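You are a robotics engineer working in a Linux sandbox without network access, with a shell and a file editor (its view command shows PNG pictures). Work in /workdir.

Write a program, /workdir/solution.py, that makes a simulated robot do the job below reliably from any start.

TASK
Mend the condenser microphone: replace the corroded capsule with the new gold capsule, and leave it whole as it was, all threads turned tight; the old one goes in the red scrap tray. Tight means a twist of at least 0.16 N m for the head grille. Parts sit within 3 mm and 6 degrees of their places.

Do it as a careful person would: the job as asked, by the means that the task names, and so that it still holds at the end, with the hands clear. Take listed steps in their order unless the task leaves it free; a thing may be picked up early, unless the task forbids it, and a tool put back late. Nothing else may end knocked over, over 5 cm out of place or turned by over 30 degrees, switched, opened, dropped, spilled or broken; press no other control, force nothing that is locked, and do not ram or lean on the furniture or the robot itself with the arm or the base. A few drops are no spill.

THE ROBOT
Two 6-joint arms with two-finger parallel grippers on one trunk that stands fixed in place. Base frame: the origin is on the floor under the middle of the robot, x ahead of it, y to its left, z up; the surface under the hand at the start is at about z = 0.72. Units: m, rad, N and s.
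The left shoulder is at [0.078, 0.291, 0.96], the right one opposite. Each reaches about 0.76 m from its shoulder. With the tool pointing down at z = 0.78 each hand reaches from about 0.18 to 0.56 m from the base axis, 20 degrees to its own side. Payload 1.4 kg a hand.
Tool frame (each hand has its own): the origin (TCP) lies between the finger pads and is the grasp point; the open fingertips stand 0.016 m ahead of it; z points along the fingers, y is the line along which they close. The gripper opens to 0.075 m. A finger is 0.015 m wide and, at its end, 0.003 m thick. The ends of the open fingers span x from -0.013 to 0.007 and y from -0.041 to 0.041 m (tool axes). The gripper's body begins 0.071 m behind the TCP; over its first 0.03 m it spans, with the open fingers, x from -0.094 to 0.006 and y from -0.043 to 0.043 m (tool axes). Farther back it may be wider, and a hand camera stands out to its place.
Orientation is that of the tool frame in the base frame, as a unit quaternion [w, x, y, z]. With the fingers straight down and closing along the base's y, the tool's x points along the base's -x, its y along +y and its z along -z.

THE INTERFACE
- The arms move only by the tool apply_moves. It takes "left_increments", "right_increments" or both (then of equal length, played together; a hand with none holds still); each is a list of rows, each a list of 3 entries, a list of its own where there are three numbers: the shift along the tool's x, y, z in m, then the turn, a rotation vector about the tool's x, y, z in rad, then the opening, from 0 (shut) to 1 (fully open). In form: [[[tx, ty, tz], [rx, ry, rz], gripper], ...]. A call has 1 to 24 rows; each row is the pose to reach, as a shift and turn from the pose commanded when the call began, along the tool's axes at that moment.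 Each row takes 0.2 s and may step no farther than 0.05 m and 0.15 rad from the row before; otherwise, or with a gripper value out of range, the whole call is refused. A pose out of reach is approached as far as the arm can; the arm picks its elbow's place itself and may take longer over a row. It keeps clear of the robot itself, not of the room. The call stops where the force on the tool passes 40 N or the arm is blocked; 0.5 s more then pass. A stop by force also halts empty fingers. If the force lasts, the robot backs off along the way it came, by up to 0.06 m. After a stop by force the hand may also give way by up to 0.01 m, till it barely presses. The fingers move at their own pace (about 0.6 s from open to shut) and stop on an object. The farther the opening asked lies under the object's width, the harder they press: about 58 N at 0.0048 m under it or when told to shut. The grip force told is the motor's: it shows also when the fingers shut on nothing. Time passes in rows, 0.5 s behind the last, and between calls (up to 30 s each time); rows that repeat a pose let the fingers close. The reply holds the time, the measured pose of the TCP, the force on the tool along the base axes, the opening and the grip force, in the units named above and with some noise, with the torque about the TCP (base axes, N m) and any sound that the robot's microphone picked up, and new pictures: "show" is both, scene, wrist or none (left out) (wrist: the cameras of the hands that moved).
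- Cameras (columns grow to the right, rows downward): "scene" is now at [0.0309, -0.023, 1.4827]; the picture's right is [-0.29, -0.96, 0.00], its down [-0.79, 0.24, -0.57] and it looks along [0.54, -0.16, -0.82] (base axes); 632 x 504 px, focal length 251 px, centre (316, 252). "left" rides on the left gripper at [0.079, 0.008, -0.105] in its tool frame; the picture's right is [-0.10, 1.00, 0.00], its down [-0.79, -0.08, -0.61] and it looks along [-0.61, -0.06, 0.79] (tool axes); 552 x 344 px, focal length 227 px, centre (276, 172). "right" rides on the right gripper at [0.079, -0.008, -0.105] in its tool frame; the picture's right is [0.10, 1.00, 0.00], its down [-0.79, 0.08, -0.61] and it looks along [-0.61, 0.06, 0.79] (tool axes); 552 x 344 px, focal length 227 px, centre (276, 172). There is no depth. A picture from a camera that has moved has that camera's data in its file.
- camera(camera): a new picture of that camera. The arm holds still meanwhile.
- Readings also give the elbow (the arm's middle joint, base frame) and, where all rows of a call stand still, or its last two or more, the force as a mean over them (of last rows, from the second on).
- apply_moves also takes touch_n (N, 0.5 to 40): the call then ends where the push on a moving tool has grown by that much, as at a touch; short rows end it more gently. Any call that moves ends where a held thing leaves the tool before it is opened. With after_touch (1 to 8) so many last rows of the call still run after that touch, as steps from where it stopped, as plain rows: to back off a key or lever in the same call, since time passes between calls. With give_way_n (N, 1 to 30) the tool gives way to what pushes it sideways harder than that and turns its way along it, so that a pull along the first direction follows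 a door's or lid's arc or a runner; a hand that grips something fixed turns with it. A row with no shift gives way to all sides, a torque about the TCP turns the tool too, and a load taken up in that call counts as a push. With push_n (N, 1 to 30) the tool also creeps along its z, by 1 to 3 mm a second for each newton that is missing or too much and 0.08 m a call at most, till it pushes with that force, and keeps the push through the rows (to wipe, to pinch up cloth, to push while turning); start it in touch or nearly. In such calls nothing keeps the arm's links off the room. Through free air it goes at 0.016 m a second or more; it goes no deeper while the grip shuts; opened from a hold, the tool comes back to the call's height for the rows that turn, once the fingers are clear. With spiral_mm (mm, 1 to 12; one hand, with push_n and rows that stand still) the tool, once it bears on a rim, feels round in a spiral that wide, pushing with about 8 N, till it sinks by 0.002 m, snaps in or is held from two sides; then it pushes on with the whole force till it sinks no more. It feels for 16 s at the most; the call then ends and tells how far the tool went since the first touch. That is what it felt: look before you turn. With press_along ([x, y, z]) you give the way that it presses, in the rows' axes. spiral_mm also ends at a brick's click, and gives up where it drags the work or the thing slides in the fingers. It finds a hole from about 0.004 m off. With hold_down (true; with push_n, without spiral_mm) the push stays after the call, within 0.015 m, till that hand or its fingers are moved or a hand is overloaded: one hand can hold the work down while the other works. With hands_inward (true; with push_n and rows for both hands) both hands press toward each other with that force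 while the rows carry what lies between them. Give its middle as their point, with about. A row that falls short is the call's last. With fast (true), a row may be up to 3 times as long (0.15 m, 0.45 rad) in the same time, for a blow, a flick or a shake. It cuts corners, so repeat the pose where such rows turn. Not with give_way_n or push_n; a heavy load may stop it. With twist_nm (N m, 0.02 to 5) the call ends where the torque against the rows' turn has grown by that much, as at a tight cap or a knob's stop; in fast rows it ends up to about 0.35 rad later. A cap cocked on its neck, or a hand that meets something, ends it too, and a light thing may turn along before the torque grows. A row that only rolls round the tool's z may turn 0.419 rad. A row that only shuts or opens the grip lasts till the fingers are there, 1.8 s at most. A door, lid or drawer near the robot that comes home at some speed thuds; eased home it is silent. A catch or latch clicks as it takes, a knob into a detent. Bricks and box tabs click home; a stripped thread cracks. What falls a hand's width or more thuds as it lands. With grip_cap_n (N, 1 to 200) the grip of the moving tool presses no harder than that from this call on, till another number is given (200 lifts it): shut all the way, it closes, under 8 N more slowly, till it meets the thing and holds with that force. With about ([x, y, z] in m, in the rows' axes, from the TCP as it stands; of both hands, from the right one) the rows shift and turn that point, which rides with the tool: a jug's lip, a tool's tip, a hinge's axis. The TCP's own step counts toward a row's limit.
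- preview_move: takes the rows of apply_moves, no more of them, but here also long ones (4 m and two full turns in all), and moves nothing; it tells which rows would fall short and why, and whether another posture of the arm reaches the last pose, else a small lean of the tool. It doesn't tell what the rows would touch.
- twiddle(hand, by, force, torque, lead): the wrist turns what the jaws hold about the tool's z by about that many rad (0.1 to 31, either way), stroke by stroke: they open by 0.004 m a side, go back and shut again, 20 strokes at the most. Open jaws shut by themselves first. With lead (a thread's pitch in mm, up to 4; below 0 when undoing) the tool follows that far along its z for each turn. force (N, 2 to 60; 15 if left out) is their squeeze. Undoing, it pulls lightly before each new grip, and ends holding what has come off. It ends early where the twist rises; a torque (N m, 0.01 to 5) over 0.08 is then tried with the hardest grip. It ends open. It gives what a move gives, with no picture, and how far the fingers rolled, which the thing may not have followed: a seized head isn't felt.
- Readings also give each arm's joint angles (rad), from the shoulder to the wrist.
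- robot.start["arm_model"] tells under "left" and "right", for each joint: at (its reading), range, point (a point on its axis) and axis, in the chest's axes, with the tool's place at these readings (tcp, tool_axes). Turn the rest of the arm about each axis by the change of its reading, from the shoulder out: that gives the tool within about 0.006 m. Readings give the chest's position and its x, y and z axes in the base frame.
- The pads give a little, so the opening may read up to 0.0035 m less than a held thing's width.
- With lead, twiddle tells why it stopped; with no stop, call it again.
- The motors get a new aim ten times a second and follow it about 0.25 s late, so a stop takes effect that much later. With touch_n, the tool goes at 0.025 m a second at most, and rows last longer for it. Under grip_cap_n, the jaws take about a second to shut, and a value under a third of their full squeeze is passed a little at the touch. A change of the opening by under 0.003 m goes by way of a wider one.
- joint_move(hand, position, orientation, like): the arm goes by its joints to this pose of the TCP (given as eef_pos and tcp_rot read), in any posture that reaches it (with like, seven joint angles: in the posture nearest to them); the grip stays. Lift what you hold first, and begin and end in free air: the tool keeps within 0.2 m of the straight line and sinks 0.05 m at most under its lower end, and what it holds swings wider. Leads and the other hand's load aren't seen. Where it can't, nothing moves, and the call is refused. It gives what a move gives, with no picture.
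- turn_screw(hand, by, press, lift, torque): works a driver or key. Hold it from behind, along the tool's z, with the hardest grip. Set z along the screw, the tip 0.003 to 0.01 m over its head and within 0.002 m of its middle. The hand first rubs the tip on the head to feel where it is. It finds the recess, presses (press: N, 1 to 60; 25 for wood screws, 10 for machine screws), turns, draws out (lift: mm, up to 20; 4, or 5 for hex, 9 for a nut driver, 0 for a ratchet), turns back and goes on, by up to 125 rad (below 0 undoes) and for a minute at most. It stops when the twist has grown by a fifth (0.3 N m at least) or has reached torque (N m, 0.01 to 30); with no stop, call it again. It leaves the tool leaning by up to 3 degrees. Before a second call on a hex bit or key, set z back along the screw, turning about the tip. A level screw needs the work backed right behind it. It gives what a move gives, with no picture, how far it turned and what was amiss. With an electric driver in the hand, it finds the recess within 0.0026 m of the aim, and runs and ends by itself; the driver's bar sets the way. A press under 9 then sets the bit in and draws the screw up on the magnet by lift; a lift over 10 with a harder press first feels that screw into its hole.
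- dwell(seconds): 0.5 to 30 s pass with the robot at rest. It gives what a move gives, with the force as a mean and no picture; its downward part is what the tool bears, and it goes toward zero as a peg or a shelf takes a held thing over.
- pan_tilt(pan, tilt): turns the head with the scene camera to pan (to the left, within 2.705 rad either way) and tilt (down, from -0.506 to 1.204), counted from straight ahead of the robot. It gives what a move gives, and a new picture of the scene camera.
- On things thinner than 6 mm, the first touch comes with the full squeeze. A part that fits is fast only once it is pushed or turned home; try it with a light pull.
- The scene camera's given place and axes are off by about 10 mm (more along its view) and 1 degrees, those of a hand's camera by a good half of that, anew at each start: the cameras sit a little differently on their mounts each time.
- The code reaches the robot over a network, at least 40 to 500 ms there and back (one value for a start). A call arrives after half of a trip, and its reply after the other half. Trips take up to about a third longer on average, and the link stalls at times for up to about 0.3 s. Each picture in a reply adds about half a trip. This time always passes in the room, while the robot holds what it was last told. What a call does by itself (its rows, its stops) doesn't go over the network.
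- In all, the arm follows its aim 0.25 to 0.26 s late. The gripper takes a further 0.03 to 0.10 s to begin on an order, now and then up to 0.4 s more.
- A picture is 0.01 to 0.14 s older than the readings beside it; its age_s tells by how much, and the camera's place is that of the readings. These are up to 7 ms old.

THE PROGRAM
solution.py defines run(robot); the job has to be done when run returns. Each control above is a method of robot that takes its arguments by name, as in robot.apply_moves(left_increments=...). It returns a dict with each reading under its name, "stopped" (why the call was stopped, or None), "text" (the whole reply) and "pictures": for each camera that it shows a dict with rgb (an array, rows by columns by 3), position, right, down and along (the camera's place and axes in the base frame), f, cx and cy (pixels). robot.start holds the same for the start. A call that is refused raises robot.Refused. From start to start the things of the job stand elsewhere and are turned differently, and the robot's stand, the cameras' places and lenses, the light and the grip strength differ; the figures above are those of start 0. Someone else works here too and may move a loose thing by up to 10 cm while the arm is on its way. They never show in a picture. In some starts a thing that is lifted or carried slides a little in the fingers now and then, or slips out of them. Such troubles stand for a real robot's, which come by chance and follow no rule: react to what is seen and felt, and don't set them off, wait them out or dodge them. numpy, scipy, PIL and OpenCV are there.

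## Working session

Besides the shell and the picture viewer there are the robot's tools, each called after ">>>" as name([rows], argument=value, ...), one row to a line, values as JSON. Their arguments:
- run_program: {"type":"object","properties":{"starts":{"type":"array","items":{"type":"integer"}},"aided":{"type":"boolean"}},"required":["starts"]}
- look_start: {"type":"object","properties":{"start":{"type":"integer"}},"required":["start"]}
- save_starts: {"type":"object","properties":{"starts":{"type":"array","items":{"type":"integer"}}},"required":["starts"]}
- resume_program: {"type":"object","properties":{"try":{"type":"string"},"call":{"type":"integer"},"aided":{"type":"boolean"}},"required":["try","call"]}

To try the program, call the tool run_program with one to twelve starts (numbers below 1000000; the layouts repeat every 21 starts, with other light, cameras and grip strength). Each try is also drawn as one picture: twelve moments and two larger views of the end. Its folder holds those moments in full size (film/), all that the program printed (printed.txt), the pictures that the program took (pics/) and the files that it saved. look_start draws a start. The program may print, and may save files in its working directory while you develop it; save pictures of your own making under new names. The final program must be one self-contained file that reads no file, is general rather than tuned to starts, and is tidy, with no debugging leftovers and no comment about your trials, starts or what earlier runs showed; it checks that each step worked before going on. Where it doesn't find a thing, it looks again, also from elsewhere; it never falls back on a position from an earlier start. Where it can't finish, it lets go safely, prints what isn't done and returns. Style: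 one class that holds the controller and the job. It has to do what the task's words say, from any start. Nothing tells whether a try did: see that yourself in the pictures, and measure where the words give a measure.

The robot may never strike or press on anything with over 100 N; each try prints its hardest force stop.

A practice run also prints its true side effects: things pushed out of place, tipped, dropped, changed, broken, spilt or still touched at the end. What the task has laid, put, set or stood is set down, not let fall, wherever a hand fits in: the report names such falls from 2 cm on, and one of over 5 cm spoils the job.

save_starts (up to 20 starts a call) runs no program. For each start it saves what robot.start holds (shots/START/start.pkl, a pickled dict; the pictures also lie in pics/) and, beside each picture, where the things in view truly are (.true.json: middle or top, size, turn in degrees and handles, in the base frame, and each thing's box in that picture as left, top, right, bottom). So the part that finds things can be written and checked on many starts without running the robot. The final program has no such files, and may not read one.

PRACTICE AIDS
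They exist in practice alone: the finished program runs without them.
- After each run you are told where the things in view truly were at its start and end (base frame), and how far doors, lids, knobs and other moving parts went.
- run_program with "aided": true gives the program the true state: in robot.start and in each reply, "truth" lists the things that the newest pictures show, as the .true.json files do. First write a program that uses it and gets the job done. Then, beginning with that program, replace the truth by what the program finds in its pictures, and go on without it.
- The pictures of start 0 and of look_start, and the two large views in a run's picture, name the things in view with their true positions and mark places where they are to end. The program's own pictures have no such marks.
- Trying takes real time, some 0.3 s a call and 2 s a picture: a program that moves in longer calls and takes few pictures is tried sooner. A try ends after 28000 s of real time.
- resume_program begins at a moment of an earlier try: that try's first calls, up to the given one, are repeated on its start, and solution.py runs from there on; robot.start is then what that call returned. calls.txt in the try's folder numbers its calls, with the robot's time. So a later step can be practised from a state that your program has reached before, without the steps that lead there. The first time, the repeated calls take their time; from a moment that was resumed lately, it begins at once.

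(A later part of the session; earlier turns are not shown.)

```bash
cd /workdir; cat tmp/chain.py tmp/cover.py tmp/t42.py tmp/job_rake.py dev/mk.sh dev/final.sh tmp/ed.py
```

```text
import sys; sys.path.insert(0,'/workdir/tmp')
from cover import *
import time
def job(o):
    s=state(o['run']); thing=dict(old=s.old,gold=s.gold,grille=s.grille)[o['which']]
    if o['which']!='old': s.old.p=None; s.old.on='tray'
    if o['which']=='grille': s.gold.p=s.mic.p+UP*CAPSULE_SEAT; s.gold.on='mic'
    thing.p,thing.R,thing.on=o['p'],o['R'],'table'
    goals=dict(old=s.in_tray,gold=s.in_socket,grille=s.on_boss)[o['which']]
    out=[]; t0=time.process_time()
    for hop in range(6):
        g=goals; plan=s.choose_plan(thing,goals); final=plan is not None
        if plan is None:
            try: plan,g=s.plan_halfway(thing,goals)
            except s.Setback: out.append('NOWAY'); break
        thing.on='hand'
        goal=s.best_goal(plan.arm,thing,plan.hold,plan.hold.width,g,s.obstacles(plan.arm))
        lean=round(float(np.arccos(-s.pose(plan.arm,goal.q)[1][2,2])),1)
        out.append(f"{plan.arm.side[0]}{plan.hold.width*1000:.0f}/{g.__name__}/c{plan.cost:.1f}/l{lean}")
        thing.p,thing.R,thing.on=goal.p,goal.R,'table'
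        if final and o['which']=='gold':
            thing.on='mic'
            if abs(wrap(bearing(thing.R[:,1])-s.facing,np.pi))>0.07: continue
        if final: out.append('OK'); break
    print(o['run'],o['which'],o['kind'],o['p'][:2].round(2),' '.join(out),f'{time.process_time()-t0:.0f}s',flush=True)
    return out[-1]=='OK'
if __name__=='__main__':
    from multiprocessing import Pool
    res=pickle.load(open('tmp/cov0.pkl','rb'))[int(sys.argv[1])::int(sys.argv[2])]
    with Pool(2) as P: r=P.map(job,res,1)
    print(sum(r),len(r))
import sys; sys.path.insert(0,'/workdir/dev'); sys.path.insert(0,'/workdir/tmp')
import os; os.environ['OMP_NUM_THREADS']='1'; os.environ['OPENBLAS_NUM_THREADS']='1'
from t42 import *
RUNS=sorted(r.split('/')[1] for r in glob.glob('runs/03[015]*/log.pkl') if '111' not in r)
null=open(os.devnull,'w')
def state(run):
    D=load(run)
    for k in sorted(D['snaps']):
        s=at(D,k,out=null)
        if s.grille.on=='table' and s.old.on=='mic' and s.gold.on=='table': break
    else: return None
    s.card=addcard(s); return s
def solid(s,thing):
    pts=[s.card+[-0.004,0,0], s.clutter[np.abs(s.clutter[:,2]-s.level-0.018)<1e-6]-UP*0.012]
    pts+=[t.p+t.shape.skin@t.R.T for t in s.things if t is not thing and t.p is not None]
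    a=np.linspace(0,2*np.pi,80); pts+=[s.mic.p+np.c_[0.0458*np.cos(a),0.0458*np.sin(a),0*a+h] for h in (0.003,0.008,0.013)]
    c=np.array([(1,1,0),(1,-1,0),(-1,-1,0),(-1,1,0),(1,1,0)])*TRAY/2
    pts+=[s.tray.p+np.linspace(a,b,40)@s.tray.R.T+UP*h for a,b in zip(c,c[1:]) for h in (0.004,0.012,0.02)]
    return cKDTree(np.vstack(pts))
def sample(s,rng,which):
    thing=dict(old=s.old,gold=s.gold,grille=s.grille)[which]
    far=dict(old=s.tray.p,gold=s.gold.p,grille=s.grille.p)[which]
    tree=solid(s,thing)
    while True:
        kind=(1 if rng.random()<0.85 else 2) if which!='grille' else rng.choice([0,1,1,1,2])
        h,tilt,_=thing.rests[kind]; R=turn(UP*rng.uniform(0,2*np.pi))@turn(tilt); skin=thing.shape.skin@R.T
        p=(s.mic.p+(far-s.mic.p)*rng.random())*[1,1,0]+UP*(s.level+h); way=heading(rng.uniform(0,2*np.pi))
        if np.all(np.abs((p-s.tray.p)@s.tray.R)[:2]<TRAY[:2]/2): continue
        if np.linalg.norm((p-s.mic.p)[:2])<0.045:
            way=unit((p-s.mic.p)*[1,1,0]+0.01*way); p=p+way*0.02
            while tree.query(p+skin)[0].min()<0.004 or np.linalg.norm((p-s.mic.p)[:2])<0.05: p=p+way*0.003
        if tree.query(p+skin)[0].min()<0.004: continue
        hit=False
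        for _ in range(int(rng.exponential(0.09)/0.002)):
            if tree.query(p+way*0.002+skin)[0].min()<0.0035:
                hit=True; p=p-way*rng.exponential(0.006); break
            p=p+way*0.002
        if p[0]<0.2 or abs(p[1])>0.56 or p[0]>0.78 or tree.query(p+skin)[0].min()<0.003: continue
        return thing,p,R,kind,hit
def what(s,p):
    d=dict(mic=np.linalg.norm((p-s.mic.p)[:2])-0.046,tray=np.linalg.norm(np.maximum(np.abs((p-s.tray.p)@s.tray.R)[:2]-TRAY[:2]/2,0)),
      card=np.linalg.norm(s.card-p,axis=1).min() if len(s.card) else 9,low=np.linalg.norm((s.clutter[np.abs(s.clutter[:,2]-s.level-0.018)<1e-6]-p)[:,:2],axis=1).min())
    for t in (s.gold,s.grille):
        if np.linalg.norm(t.p-p)>1e-6: d[t.name[:4]]=np.linalg.norm((t.p-p)[:2])-0.02
    k=min(d,key=d.get); return k,round(float(d[k]),3)
def job(run):
    s=state(run); out=[]
    if s is None: return out
    rng=np.random.default_rng(int(run.split('start')[1]))
    for which in ['old']*4+['gold']*3+['grille']*4:
        thing,p,R,kind,hit=sample(s,rng,which)
        if ONLY is not None and (run,len(out)) not in ONLY: out.append(None); continue
        keep=thing.p,thing.R,thing.on,s.old.p
        thing.p,thing.R,thing.on=p,R,'table'
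        if which=='gold': s.old.p=None
        plans=[s.plan(arm,thing,s.aside) for arm in s.arms.values()]
        ok=[pl for pl in plans if pl]
        out.append(dict(run=run,i=len(out),which=which,p=p,R=R,kind=kind,hit=hit,ok=bool(ok),near=what(s,p),rng=round(min(s.range_to(a,p) for a in s.arms.values()),3),
           width=ok and min(ok,key=lambda pl:pl.cost).hold.width,cost=ok and min(pl.cost for pl in ok)))
        thing.p,thing.R,thing.on,s.old.p=keep
    return [o for o in out if o]
ONLY=None
if __name__=='__main__':
    from multiprocessing import Pool
    if len(sys.argv)>2: ONLY={(o['run'],o['i']) for o in pickle.load(open(sys.argv[2],'rb')) if not o['ok']}
    with Pool(2) as P: res=sum(P.map(job,RUNS,1),[])
    pickle.dump(res,open(sys.argv[1],'wb'))
    for w in ('old','gold','grille'):
        r=[o for o in res if o['which']==w]; print(w,len(r),'ok',sum(o['ok'] for o in r))
    for o in res:
        if not o['ok']: print(o['run'],o['i'],o['which'],'kind',o['kind'],o['p'][:2].round(3),o['near'],'range',o['rng'])
import sys; sys.path.insert(0,'/workdir/dev')
from replay import *
def addcard(s):
    marks=s.left.landmarks
    tall = marks[np.all((marks > (0.3, -0.5, s.level + 0.03)) & (marks < (0.9, 0.6, 1.05)), axis=1)]
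    tall = np.unique(np.round(tall / 0.01), axis=0) * 0.01
    tall = tall[cKDTree(tall).query(tall, 5)[0][:, -1] < 0.03] if len(tall) > 5 else tall
    tall = tall[np.linalg.norm((tall - s.mic.p)[:, :2], axis=1) > 0.06]
    f=s.card_face(tall); s.clutter=np.vstack([s.clutter,f]); s.bare = cKDTree(s.clutter[:, :2]).query(GRID[..., :2])[0] > 0.008; return f
if __name__=='__main__':
    D=load('037_start126'); s=at(D,63); f=addcard(s); print(len(f),f.min(0),f.max(0))
    keep=(s.old.p,s.old.R)
    s.old.p=np.array([0.57,-0.088,s.level+0.0063]); s.old.R=turn(UP*np.radians(178))@turn((1.70,0,0)); s.old.on='table'
    print('stem dir',-s.old.R[:,2])
    print(s.choose_plan(s.old,s.in_tray)); print(s.plan_halfway(s.old,s.in_tray))
    p=s.plan_rake(s.old); print(p.arm.side,p.way,p.cost,s.tool_pose(s.old.p,s.old.R,p.hold))
    s.old.on='lost'; s.old.p=np.array([0.44,-0.2,s.level])
    s.left.jolted=True; s.doubt=0.5
    st=pickle.dumps({k:v for k,v in s.__dict__.items() if k not in ('robot','state') and not k.startswith('_')})
    open('tmp/resume.py','w').write(f"\nRESUME=dict(call=78,state={st!r})\n")
MAXSET=6; CAP=1200
class Stop(Exception): pass
def experiment(s):
    adv=s.advance
    def a():
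        if s.old.home: raise RuntimeError('old is home')
        Dev.advance(s)
    s.__dict__['_x']=1
    Dev2=type('Dev2',(Dev,),dict(advance=lambda s:a()))
    s.__class__=Dev2
    s.mend()
#!/bin/bash
cd /workdir; cat sol/*.py dev/devkit.py "$@" > solution.py; python -c "import ast;ast.parse(open('solution.py').read())"
#!/bin/bash
cd /workdir; { cat sol/*.py; printf '\n\ndef run(robot):\n    MicrophoneMender(robot).mend()\n'; } > solution.py
python -c "import ast;ast.parse(open('solution.py').read())"
import re
def sub(f,a,b,count=1):
    p='/workdir/sol/'+f; s=open(p).read()
    assert a in s,(f,a)
    assert count!=1 or s.count(a)==1,(f,a,s.count(a))
    open(p,'w').write(s.replace(a,b))
def method(f,name,new):
    """replace a whole method (new may hold several methods or be empty)"""
    p='/workdir/sol/'+f; s=open(p).read()
    m=re.search(r'(    @staticmethod\n)?    def '+name+r'\(.*?(?=\n    def |\n    @staticmethod|\n    # ------|\Z)',s,re.S)
    assert m,(f,name)
    new=new.strip('\n')
    s=s[:m.start()]+(new+'\n' if new else '')+s[m.end()+(0 if new else 1):]
    open(p,'w').write(s)
```

```bash
cd /workdir; cat sol/50_find.py
```

```text
    # ------------------------------------------------------------------ finding things

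    def others(self, *these):
        return [thing for thing in self.things
                if thing.p is not None and thing.on not in ("hand", "lost") and all(thing is not one for one in these)]

    def riders(self, thing):
        return [other for other in self.others() if thing is self.mic and other.on in ("mic", "thread")]

    @staticmethod
    def stain(name, colour):
        """How well colours (relative to the table's) fit the name, from 0 to 1."""
        r, g, b = np.moveaxis(colour, -1, 0)
        yellow, red, light = (r - b) / (r + b + 0.2), (r - g) / (r + g + 0.2), (r + g + b) / 3
        if name == "gold":
            return ramp(yellow, 0.27, 0.42) * ramp(red, 0.28, 0.2)
        if name == "red":
            return ramp(red, 0.18, 0.28)
        if name == "dark":
            return ramp(light, 0.7, 0.5) * ramp(np.abs(yellow), 0.25, 0.15) * ramp(red, 0.2, 0.1)
        return ramp(light, 0.45, 0.6) * ramp(np.abs(yellow), 0.14, 0.08)

    def stain_map(self, name, views, height, others):
        """The stain on the level plane at this height over the table, and how many views show each cell."""
        total, count = np.zeros(GRID.shape[:2]), np.zeros(GRID.shape[:2])
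        for view in views:
            clear = (view.off_hand > 3).astype(np.uint8)
            for thing in others + view.load:
                skin = thing.p + thing.shape.skin @ thing.R.T
                if ((skin - view.p) @ view.R[:, 2]).min() > 0.02:
                    cv2.fillConvexPoly(clear, cv2.convexHull(self.project(view, skin).astype(np.int32)), 0)
            pixels = self.project(view, GRID + UP * (self.level + height))
            seen = self.sample(cv2.erode(clear, np.ones((5, 5), np.uint8)), pixels) > 0
            total += seen * self.stain(name, self.sample(view.colour, pixels))
            count += seen
        return total / np.maximum(count, 1), count

    def shows(self, view, spot, margin=8):
        pixel = self.project(view, spot)
        inside = np.all((pixel > margin) & (pixel < 2 * view.centre - margin))
        return inside and self.sample(view.off_hand, pixel[None])[0] > margin / 2

    def snap_to(self, guess, views, others, reach):
        """Slide a guess over the table onto its edges; returns the score."""
        step = max(1.6 * min(np.linalg.norm(view.p - guess.p) / view.f for view in views), reach / 14)
        marks = np.arange(-reach, reach + step, step)
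        shift, score = self.slide(guess, views, lattice(marks, marks, [0.0]), others)
        guess.p = guess.p + shift
        return score

    def search(self, thing, views, near=None, enough=0.5):
        """The best match of a loose thing on the table, in any way that it can rest; None if it is not there."""
        others, guesses = self.others(thing, *self.riders(thing)), []
        shape = self.make_shape(WHOLE) if thing is self.mic and self.grille.on == "thread" else thing.shape
        odds = np.where(self.bare | (thing is self.gold), 1.0, 0.6)
        wanted = odds * (np.min([self.range_to(arm, GRID) for arm in self.arms.values()], axis=0) < 0.67)
        wanted *= self.table if near is None else np.linalg.norm((GRID - near)[..., :2], axis=2) < 0.16
        if thing is not self.mic:
            wanted *= np.linalg.norm((GRID - self.mic.p)[..., :2], axis=2) > 0.048
        for height, tilt, headings in thing.rests:
            share, count = self.stain_map(thing.stain, views, height + thing.heart, others)
            size = np.median(np.linalg.norm(shape.skin[:, :2], axis=1)) / CELL / 2
            score = ndimage.gaussian_filter(share * count / (count + 0.15 * len(views)), size) * wanted
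            peaks = np.argwhere((score == ndimage.maximum_filter(score, 9)) & (score > max(0.15, 0.5 * score.max())))
            for peak in sorted(map(tuple, peaks), key=lambda peak: -score[peak])[:4]:
                spot = GRID[peak] + UP * (self.level + height)
                close = sorted((view for view in views if self.shows(view, spot)),
                               key=lambda view: np.linalg.norm(view.p - spot))[:5]
                for yaw in np.arange(headings if close else 0) * np.pi / 8:
                    guess = Record(shape=shape, p=spot, R=turn(UP * yaw) @ turn(tilt), views=close, odds=odds[peak])
                    guess.score = self.snap_to(guess, close, others, 4 * size * CELL)
                    guesses.append(guess)
        guesses.sort(key=lambda guess: -guess.score)
        fits = [self.fit(guess, guess.views, [0.01, 0.01, 0.001, 0.01, 0.01, 0.3], others) for guess in guesses[:6]]
        for fit in fits:
            pixels = [self.project(view, fit.p + UP * thing.heart + lattice(*[[-0.002, 0.002]] * 3)) for view in fit.views]
            stain = max(self.stain(thing.stain, self.sample(view.colour, spots)).max() for view, spots in zip(fit.views, pixels))
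            fit.score = fit.support * (1 + stain) * (1 + fit.odds) / 4
        best = max(fits, key=lambda fit: fit.score, default=None)
        return best if best and best.score > enough else None

    def sight_mic(self, views, near=None):
        """The microphone as a freshly calibrated hand sees it, the table's height being in doubt; or None."""
        level, fits = self.level, []
        for rise in (0.0, -0.008, 0.008, -0.016, 0.016, -0.024, 0.024):
            self.level = level + rise
            guess = self.search(self.mic, views, near, enough=0.35)
            if guess:
                fits.append(self.fit(guess, guess.views, [0.01] * 3 + [0.005] * 3, self.others(self.mic, *self.riders(self.mic))))
                if fits[-1].support > 0.65:
                    break
        self.level = level
        return max(fits, key=lambda fit: fit.support, default=None)

    def search_tray(self, views):
        """Update the tray's place from as much of it as the views show; False if that is too little."""
        shares, counts = np.stack([self.stain_map("red", views, height, self.others()) for height in (0.004, TRAY[2])], 1)
        evidence = ((2 * np.where(counts > 0, shares, 1).min(0) - 1) * (counts[1] > 0)).astype(np.float32)
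        marks, best = np.arange(-24, 25) * CELL, Record(score=0.25)
        drift = 0 if self.tray.p is None else 0.3 * np.linalg.norm(GRID - self.tray.p * [1, 1, 0], axis=2)
        for yaw in np.arange(24) * np.pi / 24:
            local = np.abs(lattice(marks, marks, [0.0]) @ turn(UP * yaw))
            inside = np.all(local < TRAY / 2, axis=1).reshape(len(marks), -1).astype(np.float32)
            score = cv2.GaussianBlur(cv2.filter2D(evidence, -1, inside / inside.sum()), (0, 0), 1.5) - drift
            if score.max() > best.score:
                best = Record(score=score.max(), p=GRID.reshape(-1, 3)[score.argmax()] + UP * self.level, R=turn(UP * yaw))
        if best.score > 0.25:
            self.tray.p, self.tray.R = best.p, best.R
        return best.score > 0.25

    def read_badge(self, view):
        """The heading of the microphone's front badge, if this view shows the whole of it."""
        angles = bearing(view.p - self.mic.p) + np.radians(np.arange(-70, 71))
        outward = np.c_[np.cos(angles), np.sin(angles), 0 * angles]
        heights = np.array([0.049, 0.057, 0.0585, 0.069, 0.0705, 0.078])
        pixels = self.project(view, self.mic.p + (0.026 * outward[:, None] + heights[:, None] * UP) @ self.mic.R.T)
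        light = self.sample(view.colour[..., 0], pixels)
        shade = light[:, 1:-1].mean(1) / (light[:, [0, -1]].mean(1) + 0.02)
        steps = np.gradient(ndimage.gaussian_filter1d(shade, 2))
        first = (steps[58:] - steps[:-58]).argmax()
        if self.sample(view.off_hand, pixels[first:first + 59]).min() < 3 or shade[first + 5:first + 54].mean() > 0.7:
            return None
        return angles[first + 29] if min(steps[first + 58], -steps[first]) > 0.015 else None

    def note_facing(self, views):
        angles = [angle for angle in map(self.read_badge, views) if angle is not None]
        if angles:
            self.facing = bearing(np.median([heading(angle) for angle in angles], axis=0))

    def card_face(self, marks):
        """Points all over the instruction card that leans back behind the work, if enough of these landmarks lie on it."""
        def depth(plane, spots):
            return plane[0] + plane[1] * spots[:, 1] + plane[2] * (spots[:, 2] - self.level)

        if len(marks) > 15:
            plane = least_squares(lambda plane: depth(plane, marks) - marks[:, 0], [np.median(marks[:, 0]) - 0.08, 0, 0.55],
                                  loss="cauchy", f_scale=0.005).x
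            marks = marks[np.abs(depth(plane, marks) - marks[:, 0]) < 0.01]
        if len(marks) <= 15:
            return np.zeros((0, 3))
        right, left = np.percentile(marks[:, 1], [4, 96])
        face = lattice([0.0], np.arange(right - 0.03, left + 0.04, 0.008), self.level + np.arange(0, 0.26, 0.008))
        face[:, 0] = depth(plane, face)
        return face

    def map_table(self, arm, views):
        """Note the table's extent and all that stands on it besides the things of the job."""
        share, count = self.stain_map("plain", views, 0.005, self.others())
        labels, _ = ndimage.label((share > 0.6) & (count > 0))
        plain = labels == np.bincount(labels.ravel())[1:].argmax() + 1
        extent = np.zeros(plain.shape, np.uint8)
        cv2.fillConvexPoly(extent, cv2.convexHull(np.argwhere(plain)[:, ::-1].astype(np.int32)), 1)
        self.table = extent > 0
        low = GRID[ndimage.binary_erosion(self.table, iterations=2) & (share < 0.35) & (count > 1)] + UP * (self.level + 0.018)
        marks = arm.landmarks
        tall = marks[np.all((marks > (0.3, -0.5, self.level + 0.03)) & (marks < (0.9, 0.6, 1.05)), axis=1)]
        tall = np.unique(np.round(tall / 0.01), axis=0) * 0.01
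        tall = tall[cKDTree(tall).query(tall, 5)[0][:, -1] < 0.03] if len(tall) > 5 else tall
        tall = tall[np.linalg.norm((tall - self.mic.p)[:, :2], axis=1) > 0.06]
        margins = lattice([-0.015], [-0.04, 0, 0.04], [-0.03, 0.02])
        self.clutter = np.vstack([low, (tall[:, None] + margins).reshape(-1, 3)])
        for thing, radius in ((self.mic, 0.066), (self.gold, 0.026), (self.tray, 0.11)):
            if thing.p is not None:
                self.clutter = self.clutter[np.linalg.norm((self.clutter - thing.p)[:, :2], axis=1) > radius]
        self.clutter = np.vstack([self.clutter, self.card_face(tall)])
        self.bare = cKDTree(self.clutter[:, :2]).query(GRID[..., :2])[0] > 0.008

    # ------------------------------------------------------------------ keeping track

    def look(self, arm):
        view = self.develop(self.view_of(arm.side, self.play(arm, [arm.command], show="wrist")))
        if arm.load:
            self.gauge_hold(arm, view)
        return view

    @staticmethod
    def held(arm, p, R):
        """The hand's load with the tool at this pose."""
        return Record(shape=arm.load.shape, p=p + R @ arm.hold.p, R=R @ arm.hold.R)

    def gauge_hold(self, arm, view):
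        """Measure how the load lies in the fingers: as it was grasped, unless it has plainly slid."""
        marks, others, arm.hold = np.arange(-0.012, 0.0125, 0.001), self.others(), arm.grasped
        grasped, across = self.held(arm, view.tool_p, view.tool_R), view.tool_R[:, 1]
        ahead = unit(cross(across, grasped.R[:, 2]))
        axes, shifts = np.c_[ahead, across, cross(ahead, across)], lattice(marks, [0.0], marks) @ view.tool_R.T
        forward, roll, pitch, spin = arm.load.play
        fits = [self.fit(grasped, [view], [forward, 0.0007, 0.004, roll, pitch, spin], others, axes)]
        for angle in (0.0, -0.07, 0.07, -0.15, 0.15, -0.3, 0.3):
            guess = Record(shape=grasped.shape, p=grasped.p, R=turn(across * angle) @ grasped.R)
            guess.p = guess.p + self.slide(guess, [view], shifts, others)[0]
            fits.append(self.fit(guess, [view], [0.004, 0.0007, 0.004, roll, 2 * pitch, spin], others, axes))
        best = max(fits, key=lambda fit: fit.support + 0.08 * (fit is fits[0]))
        if best.support > FAIR_FIT:
            arm.hold = Record(p=(best.p - view.tool_p) @ view.tool_R, R=view.tool_R.T @ best.R)
            arm.grasped = arm.grasped if best is fits[0] else arm.hold
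        view.load = [self.held(arm, view.tool_p, view.tool_R)]
        arm.hold = Record(p=arm.hold.p + arm.felt, R=arm.hold.R, support=best.support)

    def put(self, thing, fit, on="table"):
        """Note a thing's new pose; what sits on it goes along."""
        for rider in self.riders(thing):
            rider.p = rider.p + (fit.p - thing.p) + (fit.R - thing.R) @ UP * rider.seat
        thing.p, thing.R, thing.on = fit.p, fit.R, on

    @staticmethod
    def yaw_slack(thing, view):
        """A standing disc shows its turn from above, but hardly from in front."""
        return 0.006 + 0.3 * ramp(unit(view.p - thing.p)[2], 0.4, 0.65)

    def track(self, thing, view):
        """Refit a thing that should be on the table at its known place; False if it is not."""
        guess, others = Record(**vars(thing)), self.others(thing)
        guess.R, tilt = (np.eye(3), 0.018) if thing is self.mic else (guess.R, 0.008)
        slack = [0.005, 0.005, 0.003, tilt, tilt, self.yaw_slack(thing, view)]
        fits = [self.fit(guess, [view], slack, others)]
        self.snap_to(guess, [view], others, 0.012)
        best = max(fits + [self.fit(guess, [view], slack, others)], key=lambda fit: fit.support)
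        if best.support < FAIR_FIT:
            return False
        self.put(thing, best)
        if thing is self.mic:
            self.note_facing([view])
        return True

    def track_rider(self, thing, view, enough=FAIR_FIT):
        """Refit a thing that should sit on the microphone; False if it does not."""
        seats, spin = [(UP * thing.seat, turn(UP * bearing(thing.R[:, 0])))], 0.3
        if thing.on == "thread":
            seats.insert(0, (UP * GRILLE_SEAT, np.eye(3)))
        elif thing is self.grille:
            seats += [(UP * thing.seat + 0.009 * heading(yaw), turn(0.2 * cross(UP, heading(yaw))))
                      for yaw in np.arange(8) * np.pi / 4]
            if thing.on == "mic":
                seats.insert(0, ((thing.p - self.mic.p) @ self.mic.R, self.mic.R.T @ thing.R))
        elif thing.on == "mic" and self.yaw_slack(thing, view) < 0.1:
            spin = self.yaw_slack(thing, view)
        else:
            seats += [(UP * thing.seat, turn(UP * yaw)) for yaw in np.arange(8) * np.pi / 8]
        fits = [self.fit(Record(shape=thing.shape, p=self.mic.p + self.mic.R @ p, R=self.mic.R @ R), [view],
                         [0.0005 + p[0] ** 2 * 30, 0.0005 + p[1] ** 2 * 30, 0.003, 0.02, 0.02, spin], self.others(thing))
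                for p, R in seats]
        best = max(fits, key=lambda fit: fit.support + 0.03 * (fit is fits[0]))
        if best.support > enough:
            self.put(thing, best, thing.on if thing.on == "thread" else "mic")
        return best.support > enough

    def confirm(self, arm, thing):
        """Look at a thing and refit it; a setback if it is no longer where it was."""
        view = self.look(arm)
        base = self.mic if thing.on in ("mic", "thread") else thing
        if not self.track(base, view):
            fit = self.search(base, [view], near=base.p)
            if fit and fit.score > 0.65:
                self.put(base, fit)
            else:
                base.on = "lost"
            raise self.Setback(f"the {base.name} is not where it was")
        if thing.on == "mic" and not self.track_rider(thing, view):
            thing.on = "lost"
            raise self.Setback(f"the {thing.name} is not on the microphone")
        return view

    def overlook(self, arm, spot):
        """Joint readings for a close look at a spot of the table, or None."""
        out, obstacles = unit((spot - arm.points[0]) * [1, 1, 0]), self.obstacles(arm)
        for back in np.arange(0.04, 0.25, 0.04):
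            p = (spot - back * out) * [1, 1, 0] + UP * (self.level + 0.215)
            stance = self.stance(arm, p, tool_axes(bearing(out), 0.08 + 3 * back), FULL_OPEN, obstacles)
            if stance:
                return stance.q
        return None

    def lookouts(self, spot=None):
        """Look over the table from more and more places, first at the spot; with a loaded hand, or else with both in turn."""
        arms = sorted(self.arms.values(), key=lambda arm: (not arm.calibrated, spot is not None and self.range_to(arm, spot)))
        for arm in [self.carrier()] if self.carrier() else arms:
            self.take_over(arm)
            views, batches = [], [[self.survey_joints(arm, *place) for place in batch] for batch in LOOKOUTS]
            for batch in batches if spot is None else [[self.overlook(arm, spot)]] + batches:
                for q in (q for q in batch if q is not None):
                    self.go(arm, q, FULL_OPEN)
                    views.append(self.look(arm))
                if views:
                    yield views

    def lies_in_tray(self, views):
        share, count = self.stain_map("dark", views, 0.012, self.others(self.old))
        inside = np.all(np.abs((GRID - self.tray.p) @ self.tray.R)[..., :2] < TRAY[:2] / 2 - 0.012, axis=2)
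        return (share * (count > 0))[inside].sum() * CELL ** 2 > 2e-4

    def find_tray(self):
        if not any(self.search_tray(views) for views in self.lookouts()):
            raise self.Trouble("the scrap tray cannot be found")

    def find(self, thing):
        """Look for a thing whose place is no longer known: on the microphone, in the tray and on the table."""
        could_ride = thing is self.grille or (thing is not self.mic and not self.riders(self.mic))
        for views in self.lookouts(thing.p):
            if could_ride and any(self.track(self.mic, view) and self.track_rider(thing, view, 0.65) for view in views[-3:]):
                return
            if thing is self.old and self.search_tray(views) and self.lies_in_tray(views):
                thing.on, thing.p, thing.home = "tray", None, True
                return
            fits = [self.search(thing, views, near) for near in (thing.p, None)]
            fit = max(filter(None, fits), key=lambda fit: fit.score, default=None)
            if fit and fit.score > np.interp(len(views), [1, 4, 7, 9], [0.66, 0.6, 0.6, 0.5]):
                self.put(thing, fit)
                return self.note_facing(views if thing is self.mic else [])
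        raise self.Setback(f"the {thing.name} cannot be found")
```

```bash
cd /workdir; cat sol/20_motion.py; sed -n 1,175p sol/40_fit.py
```

```text
    # ------------------------------------------------------------------ motion

    def call(self, name, **arguments):
        reply = getattr(self.robot, name)(**arguments)
        if "left_eef_pos" in reply:
            self.state = reply
        self.heard += str(reply.get("heard", ""))
        return reply

    def play(self, arm, path, grip=None, show=None, **options):
        """Command these joint angles row by row. grip is one opening, or one for each row."""
        grips = np.broadcast_to(arm.grip if grip is None else grip, len(path))
        path = np.clip(path, arm.limits[:, 0] + 0.003, arm.limits[:, 1] - 0.003)
        longest = np.array([0.045, 0.14]) * (3 if options.get("fast") else 1)
        steps, about = [], np.array(options.get("about", np.zeros(3)))
        for before, q, opening in zip(np.vstack([arm.command, path]), path, grips):
            speed = self.chain(arm, (before + q) / 2)[2] @ (q - before)
            count = 1 + int(np.max(np.linalg.norm(speed.reshape(2, 3), axis=1) / longest))
            steps += [(part, float(opening)) for part in np.linspace(before, q, count + 1)[1:]]
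        while steps:
            p0, R0 = self.chain(arm, arm.command)[:2]
            rows = []
            for q, opening in steps[:24]:
                p, R = self.chain(arm, q)[:2]
                rows.append([(R0.T @ (p + R @ about - p0) - about).tolist(), rotvec_of(R0.T @ R).tolist(), opening])
            steps = steps[24:]
            if show and not steps:
                options["show"] = show
            reply = self.call("apply_moves", **{arm.side + "_increments": rows}, **options)
            arm.command, arm.grip = q, opening
            halted = reply["stopped"] or any("out of reach" in key for key in reply)
            if halted:
                arm.command, arm.jolted = self.joints(arm), "twist_nm" not in options
            if arm.load and (reply[arm.side + "_width"] < 0.004 or "left the tool" in str(halted)):
                thing, arm.load = arm.load, None
                thing.p, thing.on = self.pose(arm)[0] * [1, 1, 0] + UP * self.level, "lost"
                raise self.Setback(f"the {thing.name} slipped out of the fingers")
            if halted and "twist_nm" in options:
                break
            if halted:
                raise self.Setback(f"the {arm.side} arm was stopped: {reply['stopped'] or 'a pose was out of reach'}")
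        return reply

    def sweep(self, arm, corners, step=0.035):
        """Rows along a joint path from the present command, eased at both ends."""
        corners = np.vstack([arm.command, corners])
        lengths = [0.0]
        for a, b in zip(corners, corners[1:]):
            speeds = [self.chain(arm, a + (b - a) * t)[2] @ (b - a) for t in (0.0, 0.5, 1.0)]
            lengths.append(1e-6 + max(max(np.linalg.norm(v[:3]) / step, np.linalg.norm(v[3:]) / (3.5 * step)) for v in speeds))
        along = np.cumsum(lengths)
        pace = np.ones(int(along[-1]) + 3)
        pace[[0, -1]] = 0.5
        marks = np.cumsum(pace) / pace.sum() * along[-1]
        return np.array([np.interp(marks, along, column) for column in corners.T]).T

    def travel(self, arm, corners, step=0.035, hold=2, **options):
        path = self.sweep(arm, corners, step)
        return self.play(arm, np.vstack([path] + [path[-1]] * hold), **options)

    def shake_in(self, arm, q, chosen=1):
        """Come to rest at a command with a fading dither, which takes the chosen joints' friction out."""
        sizes = np.linspace(1.5, 0.7, 20) * np.tile([1, 1, -1, -1], 5)
        self.play(arm, [q + FRICTION * DITHER * chosen * size for size in sizes] + [q, q], fast=True)

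    def settle(self, arm, q, tolerance=0.001, tries=3):
        """Bring the joint readings to q."""
        for _ in range(tries):
            self.shake_in(arm, q + arm.droop)
            miss = q - self.joints(arm)
            arm.droop = np.clip(arm.droop + 0.6 * miss, -0.05, 0.05)
            gap = self.chain(arm, q)[2] @ miss
            if np.linalg.norm(gap[:3] * [1, 1, 0.4]) < tolerance and np.linalg.norm(gap[3:]) < 8 * tolerance:
                break

    def glide(self, arm, path, hold=2, **options):
        """Follow joint readings closely, each joint led by its own friction."""
        path = np.vstack([self.joints(arm), path])
        lead = 0.9 * FRICTION * np.tanh(np.diff(path, axis=0) / 0.002)
        rows = path[1:] + arm.droop + lead
        return self.play(arm, np.vstack([rows] + [rows[-1]] * hold + [path[-1] + arm.droop]), **options)

    def set_grip(self, arm, width, force=None, **options):
        if force:
            options["grip_cap_n"] = force
        return self.play(arm, [arm.command] * (4 if width == 0 else 2), np.clip(width / FULL_OPEN, 0, 1), **options)

    def way_out(self, arm, q, rise, pivot=np.zeros(3), spacing=0.01, upward=False):
        """Joint readings that lift a load, or draw the empty hand back; it leans about the pivot to spare its reach."""
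        p, R = self.pose(arm, q)
        way = UP if upward or arm.load else -R[:, 2]
        pivot = self.foot(arm) if arm.load else pivot
        lean = np.r_[0, 0, 0, unit(cross(p - arm.points[0], UP))]
        low, high = np.minimum(arm.limits[:, 0] + 0.04, q), np.maximum(arm.limits[:, 1] - 0.04, q)
        low[2], path = min(0.8, q[2]), [q]
        for height in np.linspace(0, rise, 2 + int(rise / spacing))[1:]:
            for _ in range(3):
                p_now, R_now, J, _ = self.chain(arm, q + arm.offsets)
                J[:3] += cross(J[3:].T, R_now @ pivot).T
                gap = np.r_[p + way * height + (R - R_now) @ pivot - arm.shift - p_now, rotvec_of(R @ R_now.T)]
                step, tip = np.linalg.solve(J.T @ J + 1e-7 * np.eye(6), J.T @ np.c_[gap, lean]).T
                needs = (np.clip(q + step, low, high) - q - step) / (tip + 1e-9)
                q = np.clip(q + step + tip * np.clip(needs[2:4].max(), 0, 0.5), low, high)
            path.append(q)

    @staticmethod
    def foot(arm):
        """The middle of the load's lower end, in the tool's axes."""
        return arm.hold.p + arm.hold.R[:, 2] * arm.load.shape.skin[:, 2].min()

    def lever(self, arm, q):
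        """How far the tool sinks for each radian of the shoulder."""
        return -self.chain(arm, q)[2][2, 1]

    def lower(self, arm, depth):
        """Sink by the shoulder alone, so that the other joints stay where friction holds them."""
        q = self.joints(arm)
        start, end = (arm.command + SHOULDER * (q[1] + arm.droop[1] + lead - arm.command[1])
                      for lead in (0.7 * FRICTION[1], FRICTION[1] + depth / self.lever(arm, q)))
        self.play(arm, np.vstack([np.linspace(start, end, 2 + int(depth / 0.003)), end]))

    def press(self, arm, force):
        """Push straight down with about this force on what the tool rests on."""
        q = self.joints(arm)
        give = -force * self.chain(arm, q)[2][2] / STIFFNESS
        end = q + arm.droop + give + SHOULDER * FRICTION
        self.play(arm, np.vstack([np.linspace(arm.command, end, 6)[1:], end]))

    def wiggle(self, arm):
        """Stir the tool round in a small spiral by the wrist."""
        centre, angles = arm.command, np.arange(20) * np.pi / 3
        sizes = FRICTION[3:5] + np.linspace(0.003, 0.018, 20)[:, None]
        rows = np.tile(centre, (22, 1))
        rows[:20, 3:5] += sizes * np.c_[np.cos(angles), np.sin(angles)]
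        self.play(arm, rows, fast=True)

    def relax(self, arm):
        self.play(arm, [self.joints(arm) + arm.droop] * 2)

    # ------------------------------------------------------------------ fitting shapes to pictures

    @staticmethod
    def make_shape(frustums):
        """The frustums as arrays for ray casting, and points on their skin for keeping clear of them."""
        surfaces, first, last, *ends = zip(*frustums)
        start, end = (np.array([UP * spot if np.isscalar(spot) else spot for spot in spots]) for spots in ends)
        length, axes = np.linalg.norm(end - start, axis=1), unit(end - start)
        skin = []
        for a, b, axis, near, far in zip(start, end, axes, first, last):
            across = unit(cross(axis, np.array([1.0, 0, 0])))
            for share in np.linspace(0, 1, 2 + int(np.linalg.norm(b - a) / 0.012)):
                radius = near + (far - near) * share
                skin += [a + (b - a) * share + turn(axis * angle) @ across * radius
                         for angle in np.linspace(0, 2 * np.pi, 8 if radius < 0.012 else 20, endpoint=False)]
        return Record(start=start, axis=axes, length=length, radius=np.array(first), skin=np.array(skin),
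                      round=np.all(axes[:, 2] > 0.99),
                      slope=(np.array(last) - first) / length,
                      tone=np.array([TONES[name.split("/")[part]] for part in (0, -1, -1) for name in surfaces]))

    def make_thing(self, name, frustums, stain, rests, heart=0.0, on="lost", **handling):
        """heart is the height over its origin at which the thing shows its stain best."""
        return Record(name=name, shape=self.make_shape(frustums), stain=stain, rests=rests, heart=heart,
                      p=None, R=np.eye(3), on=on, home=False, **handling)

    def develop(self, view):
        """Add to a view its colours relative to the table's, their gradients, and where the hand hides it."""
        height, width = view.rgb.shape[:2]

        def distance_from(*solids):
            mask = np.ones((height, width), np.uint8)
            for corners in solids:
                pixels = self.project(view, view.tool_p + corners @ view.tool_R.T) - 0.5
                cv2.fillConvexPoly(mask, cv2.convexHull(np.round(pixels).astype(np.int32)), 0)
            return cv2.distanceTransform(mask, cv2.DIST_L2, 3) - cv2.distanceTransform(1 - mask, cv2.DIST_L2, 3)

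        finger = FINGER + [0, view.width / 2, 0]
        view.off_palm = distance_from(PALM)
        view.off_hand = distance_from(PALM, finger, finger * [1, -1, 1])
        view.colour = cv2.GaussianBlur((view.rgb / self.arms[view.camera].white).astype(np.float32), (0, 0), 0.6)
        tones = view.colour @ np.float32([[1 / 3, 1], [1 / 3, 0], [1 / 3, -1]])
        view.slopes = np.dstack([cv2.Scharr(tones, -1, 1, 0, scale=1 / 32), cv2.Scharr(tones, -1, 0, 1, scale=1 / 32)])
        view.soft_slopes = 1.5 * cv2.GaussianBlur(view.slopes, (0, 0), 1.3)
        return view

    @staticmethod
    def sample(image, pixels):
        """The image's values at these places; 0 outside it."""
        flat = np.clip(pixels.reshape(-1, 2) - 0.5, -9, 9999).astype(np.float32)
        grid = np.pad(flat, ((0, 1024 - len(flat) % 1024), (0, 0))).reshape(-1, 1024, 2)
        values = cv2.remap(image, grid, None, cv2.INTER_LINEAR).reshape(-1, *image.shape[2:])
        return values[:len(flat)].reshape(pixels.shape[:-1] + image.shape[2:])

    @staticmethod
    def cast(things, eye, rays):
        """Distance and tone of the first surface that each ray meets (inf and the table's if none)."""
        depths, tones = [np.full((len(rays), 1), 9.0)], [[TONES["table"]]]
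        for thing in things:
            shape = thing.shape
            origin, way = (eye - thing.p) @ thing.R - shape.start, rays @ thing.R
            level, climb = (origin * shape.axis).sum(1), way @ shape.axis.T + 1e-9
            radius, flare = shape.radius + shape.slope * level, shape.slope * climb
            a = 1 - climb ** 2 - flare ** 2 + 1e-9
            b = way @ origin.T - level * climb - radius * flare
            c = (origin ** 2).sum(1) - level ** 2 - radius ** 2
            t = np.array([(-b - np.sqrt(np.maximum(b * b - a * c, 0))) / a, -level / climb, (shape.length - level) / climb])
            inside = (t > 0) & (np.abs(level + t * climb - shape.length / 2) < shape.length / 2 + 1e-6)
            depths.extend(np.where(inside & ((a * t + 2 * b) * t + c < 1e-9), t, np.inf))
            tones.append(shape.tone)
        depths = np.hstack(depths)
        return depths.min(1), np.vstack(tones)[depths.argmin(1)]

    def outline(self, view, thing, others, spacing=2.0):
        """The visible edges of a thing: points in its own frame, their normals and the contrast across them."""
        shape, eye = thing.shape, (view.p - thing.p) @ thing.R
        points, tangents = [], []
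        for start, axis, length, radius, slope in zip(shape.start, shape.axis, shape.length, shape.radius, shape.slope):
            level = (eye - start) @ axis
            toward = eye - start - level * axis + 1e-7
            u, v = unit(toward), unit(cross(axis, toward))
            pitch = spacing * np.linalg.norm(eye - start) / view.f
            for s in (0, length):
                count = 6 + int(2 * np.pi * (radius + slope * s) / pitch)
                angle = np.arange(count)[:, None] * 2 * np.pi / count
                points.append(start + s * axis + (radius + slope * s) * (np.cos(angle) * u + np.sin(angle) * v))
                tangents.append(np.cos(angle) * v - np.sin(angle) * u)
            cosine = (radius + slope * level) / np.linalg.norm(toward)
            for side in (-1, 1) if abs(cosine) < 1 else ():
                out = cosine * u + side * np.sqrt(1 - cosine ** 2) * v
                s = np.arange(pitch / 2, length, pitch)[:, None]
                points.append(start + s * axis + (radius + slope * s) * out)
                tangents.append(np.tile(axis + slope * out, (len(s), 1)))
        points, tangents = np.vstack(points), np.vstack(tangents)
        spots = thing.p + points @ thing.R.T
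        pixels = self.project(view, spots)
        along = unit(self.project(view, spots + 1e-4 * tangents @ thing.R.T) - pixels)
        normals = along[:, ::-1] * [1, -1]
        probes = np.vstack([pixels - 0.6 * normals, pixels, pixels + 0.6 * normals])
        depth, tone = self.cast([thing, *others, *view.load], view.p, self.local_rays(view, probes) @ view.R.T)
        depth, tone = depth.reshape(3, -1), tone.reshape(3, -1, 3)
        off_hand = self.sample(view.off_hand, pixels)
        in_tool = (spots - view.tool_p) @ view.tool_R
        before_finger = (off_hand < -3) & (np.abs(in_tool[:, 1]) < view.width / 2) & (in_tool[:, 2] < 0.04)
        tone[(depth > 8) & before_finger] = TONES["black"]
        contrast, either_way = (tone[2] - tone[0])[:, :2], tone[2, :, 2] != tone[0, :, 2]
        contrast[either_way] = 0.3, 0
        contrast[:, 0] *= np.where(np.abs(contrast[:, 1]) > 0.3, 0.3, 1)
        size = np.linalg.norm(contrast, axis=1)
        before_finger &= np.abs(contrast[:, 1]) > 0.3
        keep = ((depth[1] > np.linalg.norm(spots - view.p, axis=1) - 0.0015) & (size > 0.25)
                & ((off_hand > 2.5) | before_finger) & (self.sample(view.off_palm, pixels) > 2.5))
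        probe = (normals[:, :, None] * unit(contrast)[:, None, :]).reshape(-1, 4)
        return Record(points=points[keep], normals=normals[keep], probe=probe[keep], either_way=either_way[keep],
                      weight=np.minimum(size[keep] / 0.6, 1))

    def find_edges(self, view, edges, pixels, reach):
        """How far along its normal the picture's edge lies from each point, and how clear it is (0 to 1)."""
        offsets = np.arange(-reach - 0.5, reach + 0.6, 0.5)
        normals = edges.normals[:, None, None]
        grid = pixels[:, None, None] + offsets[:, None, None] * normals + np.arange(-2, 3)[:, None] * normals[..., ::-1] * [1, -1]
        slope = (self.sample(view.soft_slopes if reach > 3 else view.slopes, grid).mean(2) * edges.probe[:, None]).sum(2)
        slope = np.where(edges.either_way[:, None], np.abs(slope), slope)
        middle = slope[:, 1:-1]
        peaks = np.where((middle >= slope[:, :-2]) & (middle > slope[:, 2:]), middle, 0)
        best = (peaks * np.exp(-(offsets[1:-1] / reach) ** 2)).argmax(1)
        rows = np.arange(len(best))
        left, top, right = (slope[rows, best + k] for k in range(3))
        shift = np.clip((right - left) / np.maximum(2 * top - left - right, 1e-6) / 4, -0.25, 0.25)
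        return offsets[best + 1] + shift, np.clip((peaks[rows, best] - 0.02) / 0.04, 0, 1)

    def fit(self, thing, views, slack, others=(), axes=np.eye(3)):
        """A copy of the thing moved onto its edges in the views; slack is the doubt in its place and turn."""
        thing = Record(**vars(thing))
        p0, R0, frame = thing.p, thing.R, np.kron(np.eye(2), axes)
        for reach in (5, 3, 2, 2):
            found = []
            for view in views:
                edges = self.outline(view, thing, others)
                if len(edges.points):
                    pixels = self.project(view, thing.p + edges.points @ thing.R.T)
                    offset, clarity = self.find_edges(view, edges, pixels, reach)
                    found.append((view, edges, (pixels * edges.normals).sum(1) + offset, clarity))
            thing.support, thing.seen = 0.0, sum(edges.weight.sum() for _, edges, _, _ in found)
            for _ in range(4 if found else 0):
                normal = frame @ np.diag(np.power(slack, -2.0)) @ frame.T
                pull = normal @ np.r_[p0 - thing.p, rotvec_of(R0 @ thing.R.T)]
                thing.support = 0.0
                for view, edges, target, clarity in found:
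                    arms = edges.points @ thing.R.T
                    local = (thing.p + arms - view.p) @ view.R
                    flat = (local[:, :2] / local[:, 2:] * edges.normals).sum(1)
                    miss = target - edges.normals @ view.centre - view.f * flat
                    by_shift = view.f / local[:, 2:] * np.c_[edges.normals, -flat] @ view.R.T
                    J = np.c_[by_shift, cross(arms, by_shift)]
                    weight = edges.weight * clarity / (1 + (miss / (0.35 * reach)) ** 2) ** 2
                    normal, pull = normal + J.T @ (J * weight[:, None]), pull + J.T @ (weight * miss)
                    thing.support += (edges.weight * clarity)[np.abs(miss) < 1.2].sum() / (thing.seen + 5)
                step = np.linalg.solve(normal, pull)
                thing.p, thing.R = thing.p + step[:3], turn(step[3:]) @ thing.R
            if thing.shape.round:
                thing.R = turn(cross(R0[:, 2], thing.R[:, 2])) @ R0
        return thing

    def slide(self, thing, views, shifts, others=()):
        """The shift that lays the thing's edges best on the views', and a score for it."""
        scores, total = np.zeros(len(shifts)), 5.0
        for view in views:
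            edges = self.outline(view, thing, others, spacing=3.0)
            pixels = self.project(view, (thing.p + edges.points @ thing.R.T) + shifts[:, None])
            slope = (self.sample(view.soft_slopes, pixels) * edges.probe).sum(2)
            slope = np.where(edges.either_way, np.abs(slope), slope)
            scores += np.clip(slope / 0.1, -0.5, 1) * (self.sample(view.off_hand, pixels) > 2) @ edges.weight
            total += edges.weight.sum()
        return shifts[scores.argmax()], scores.max() / total
```

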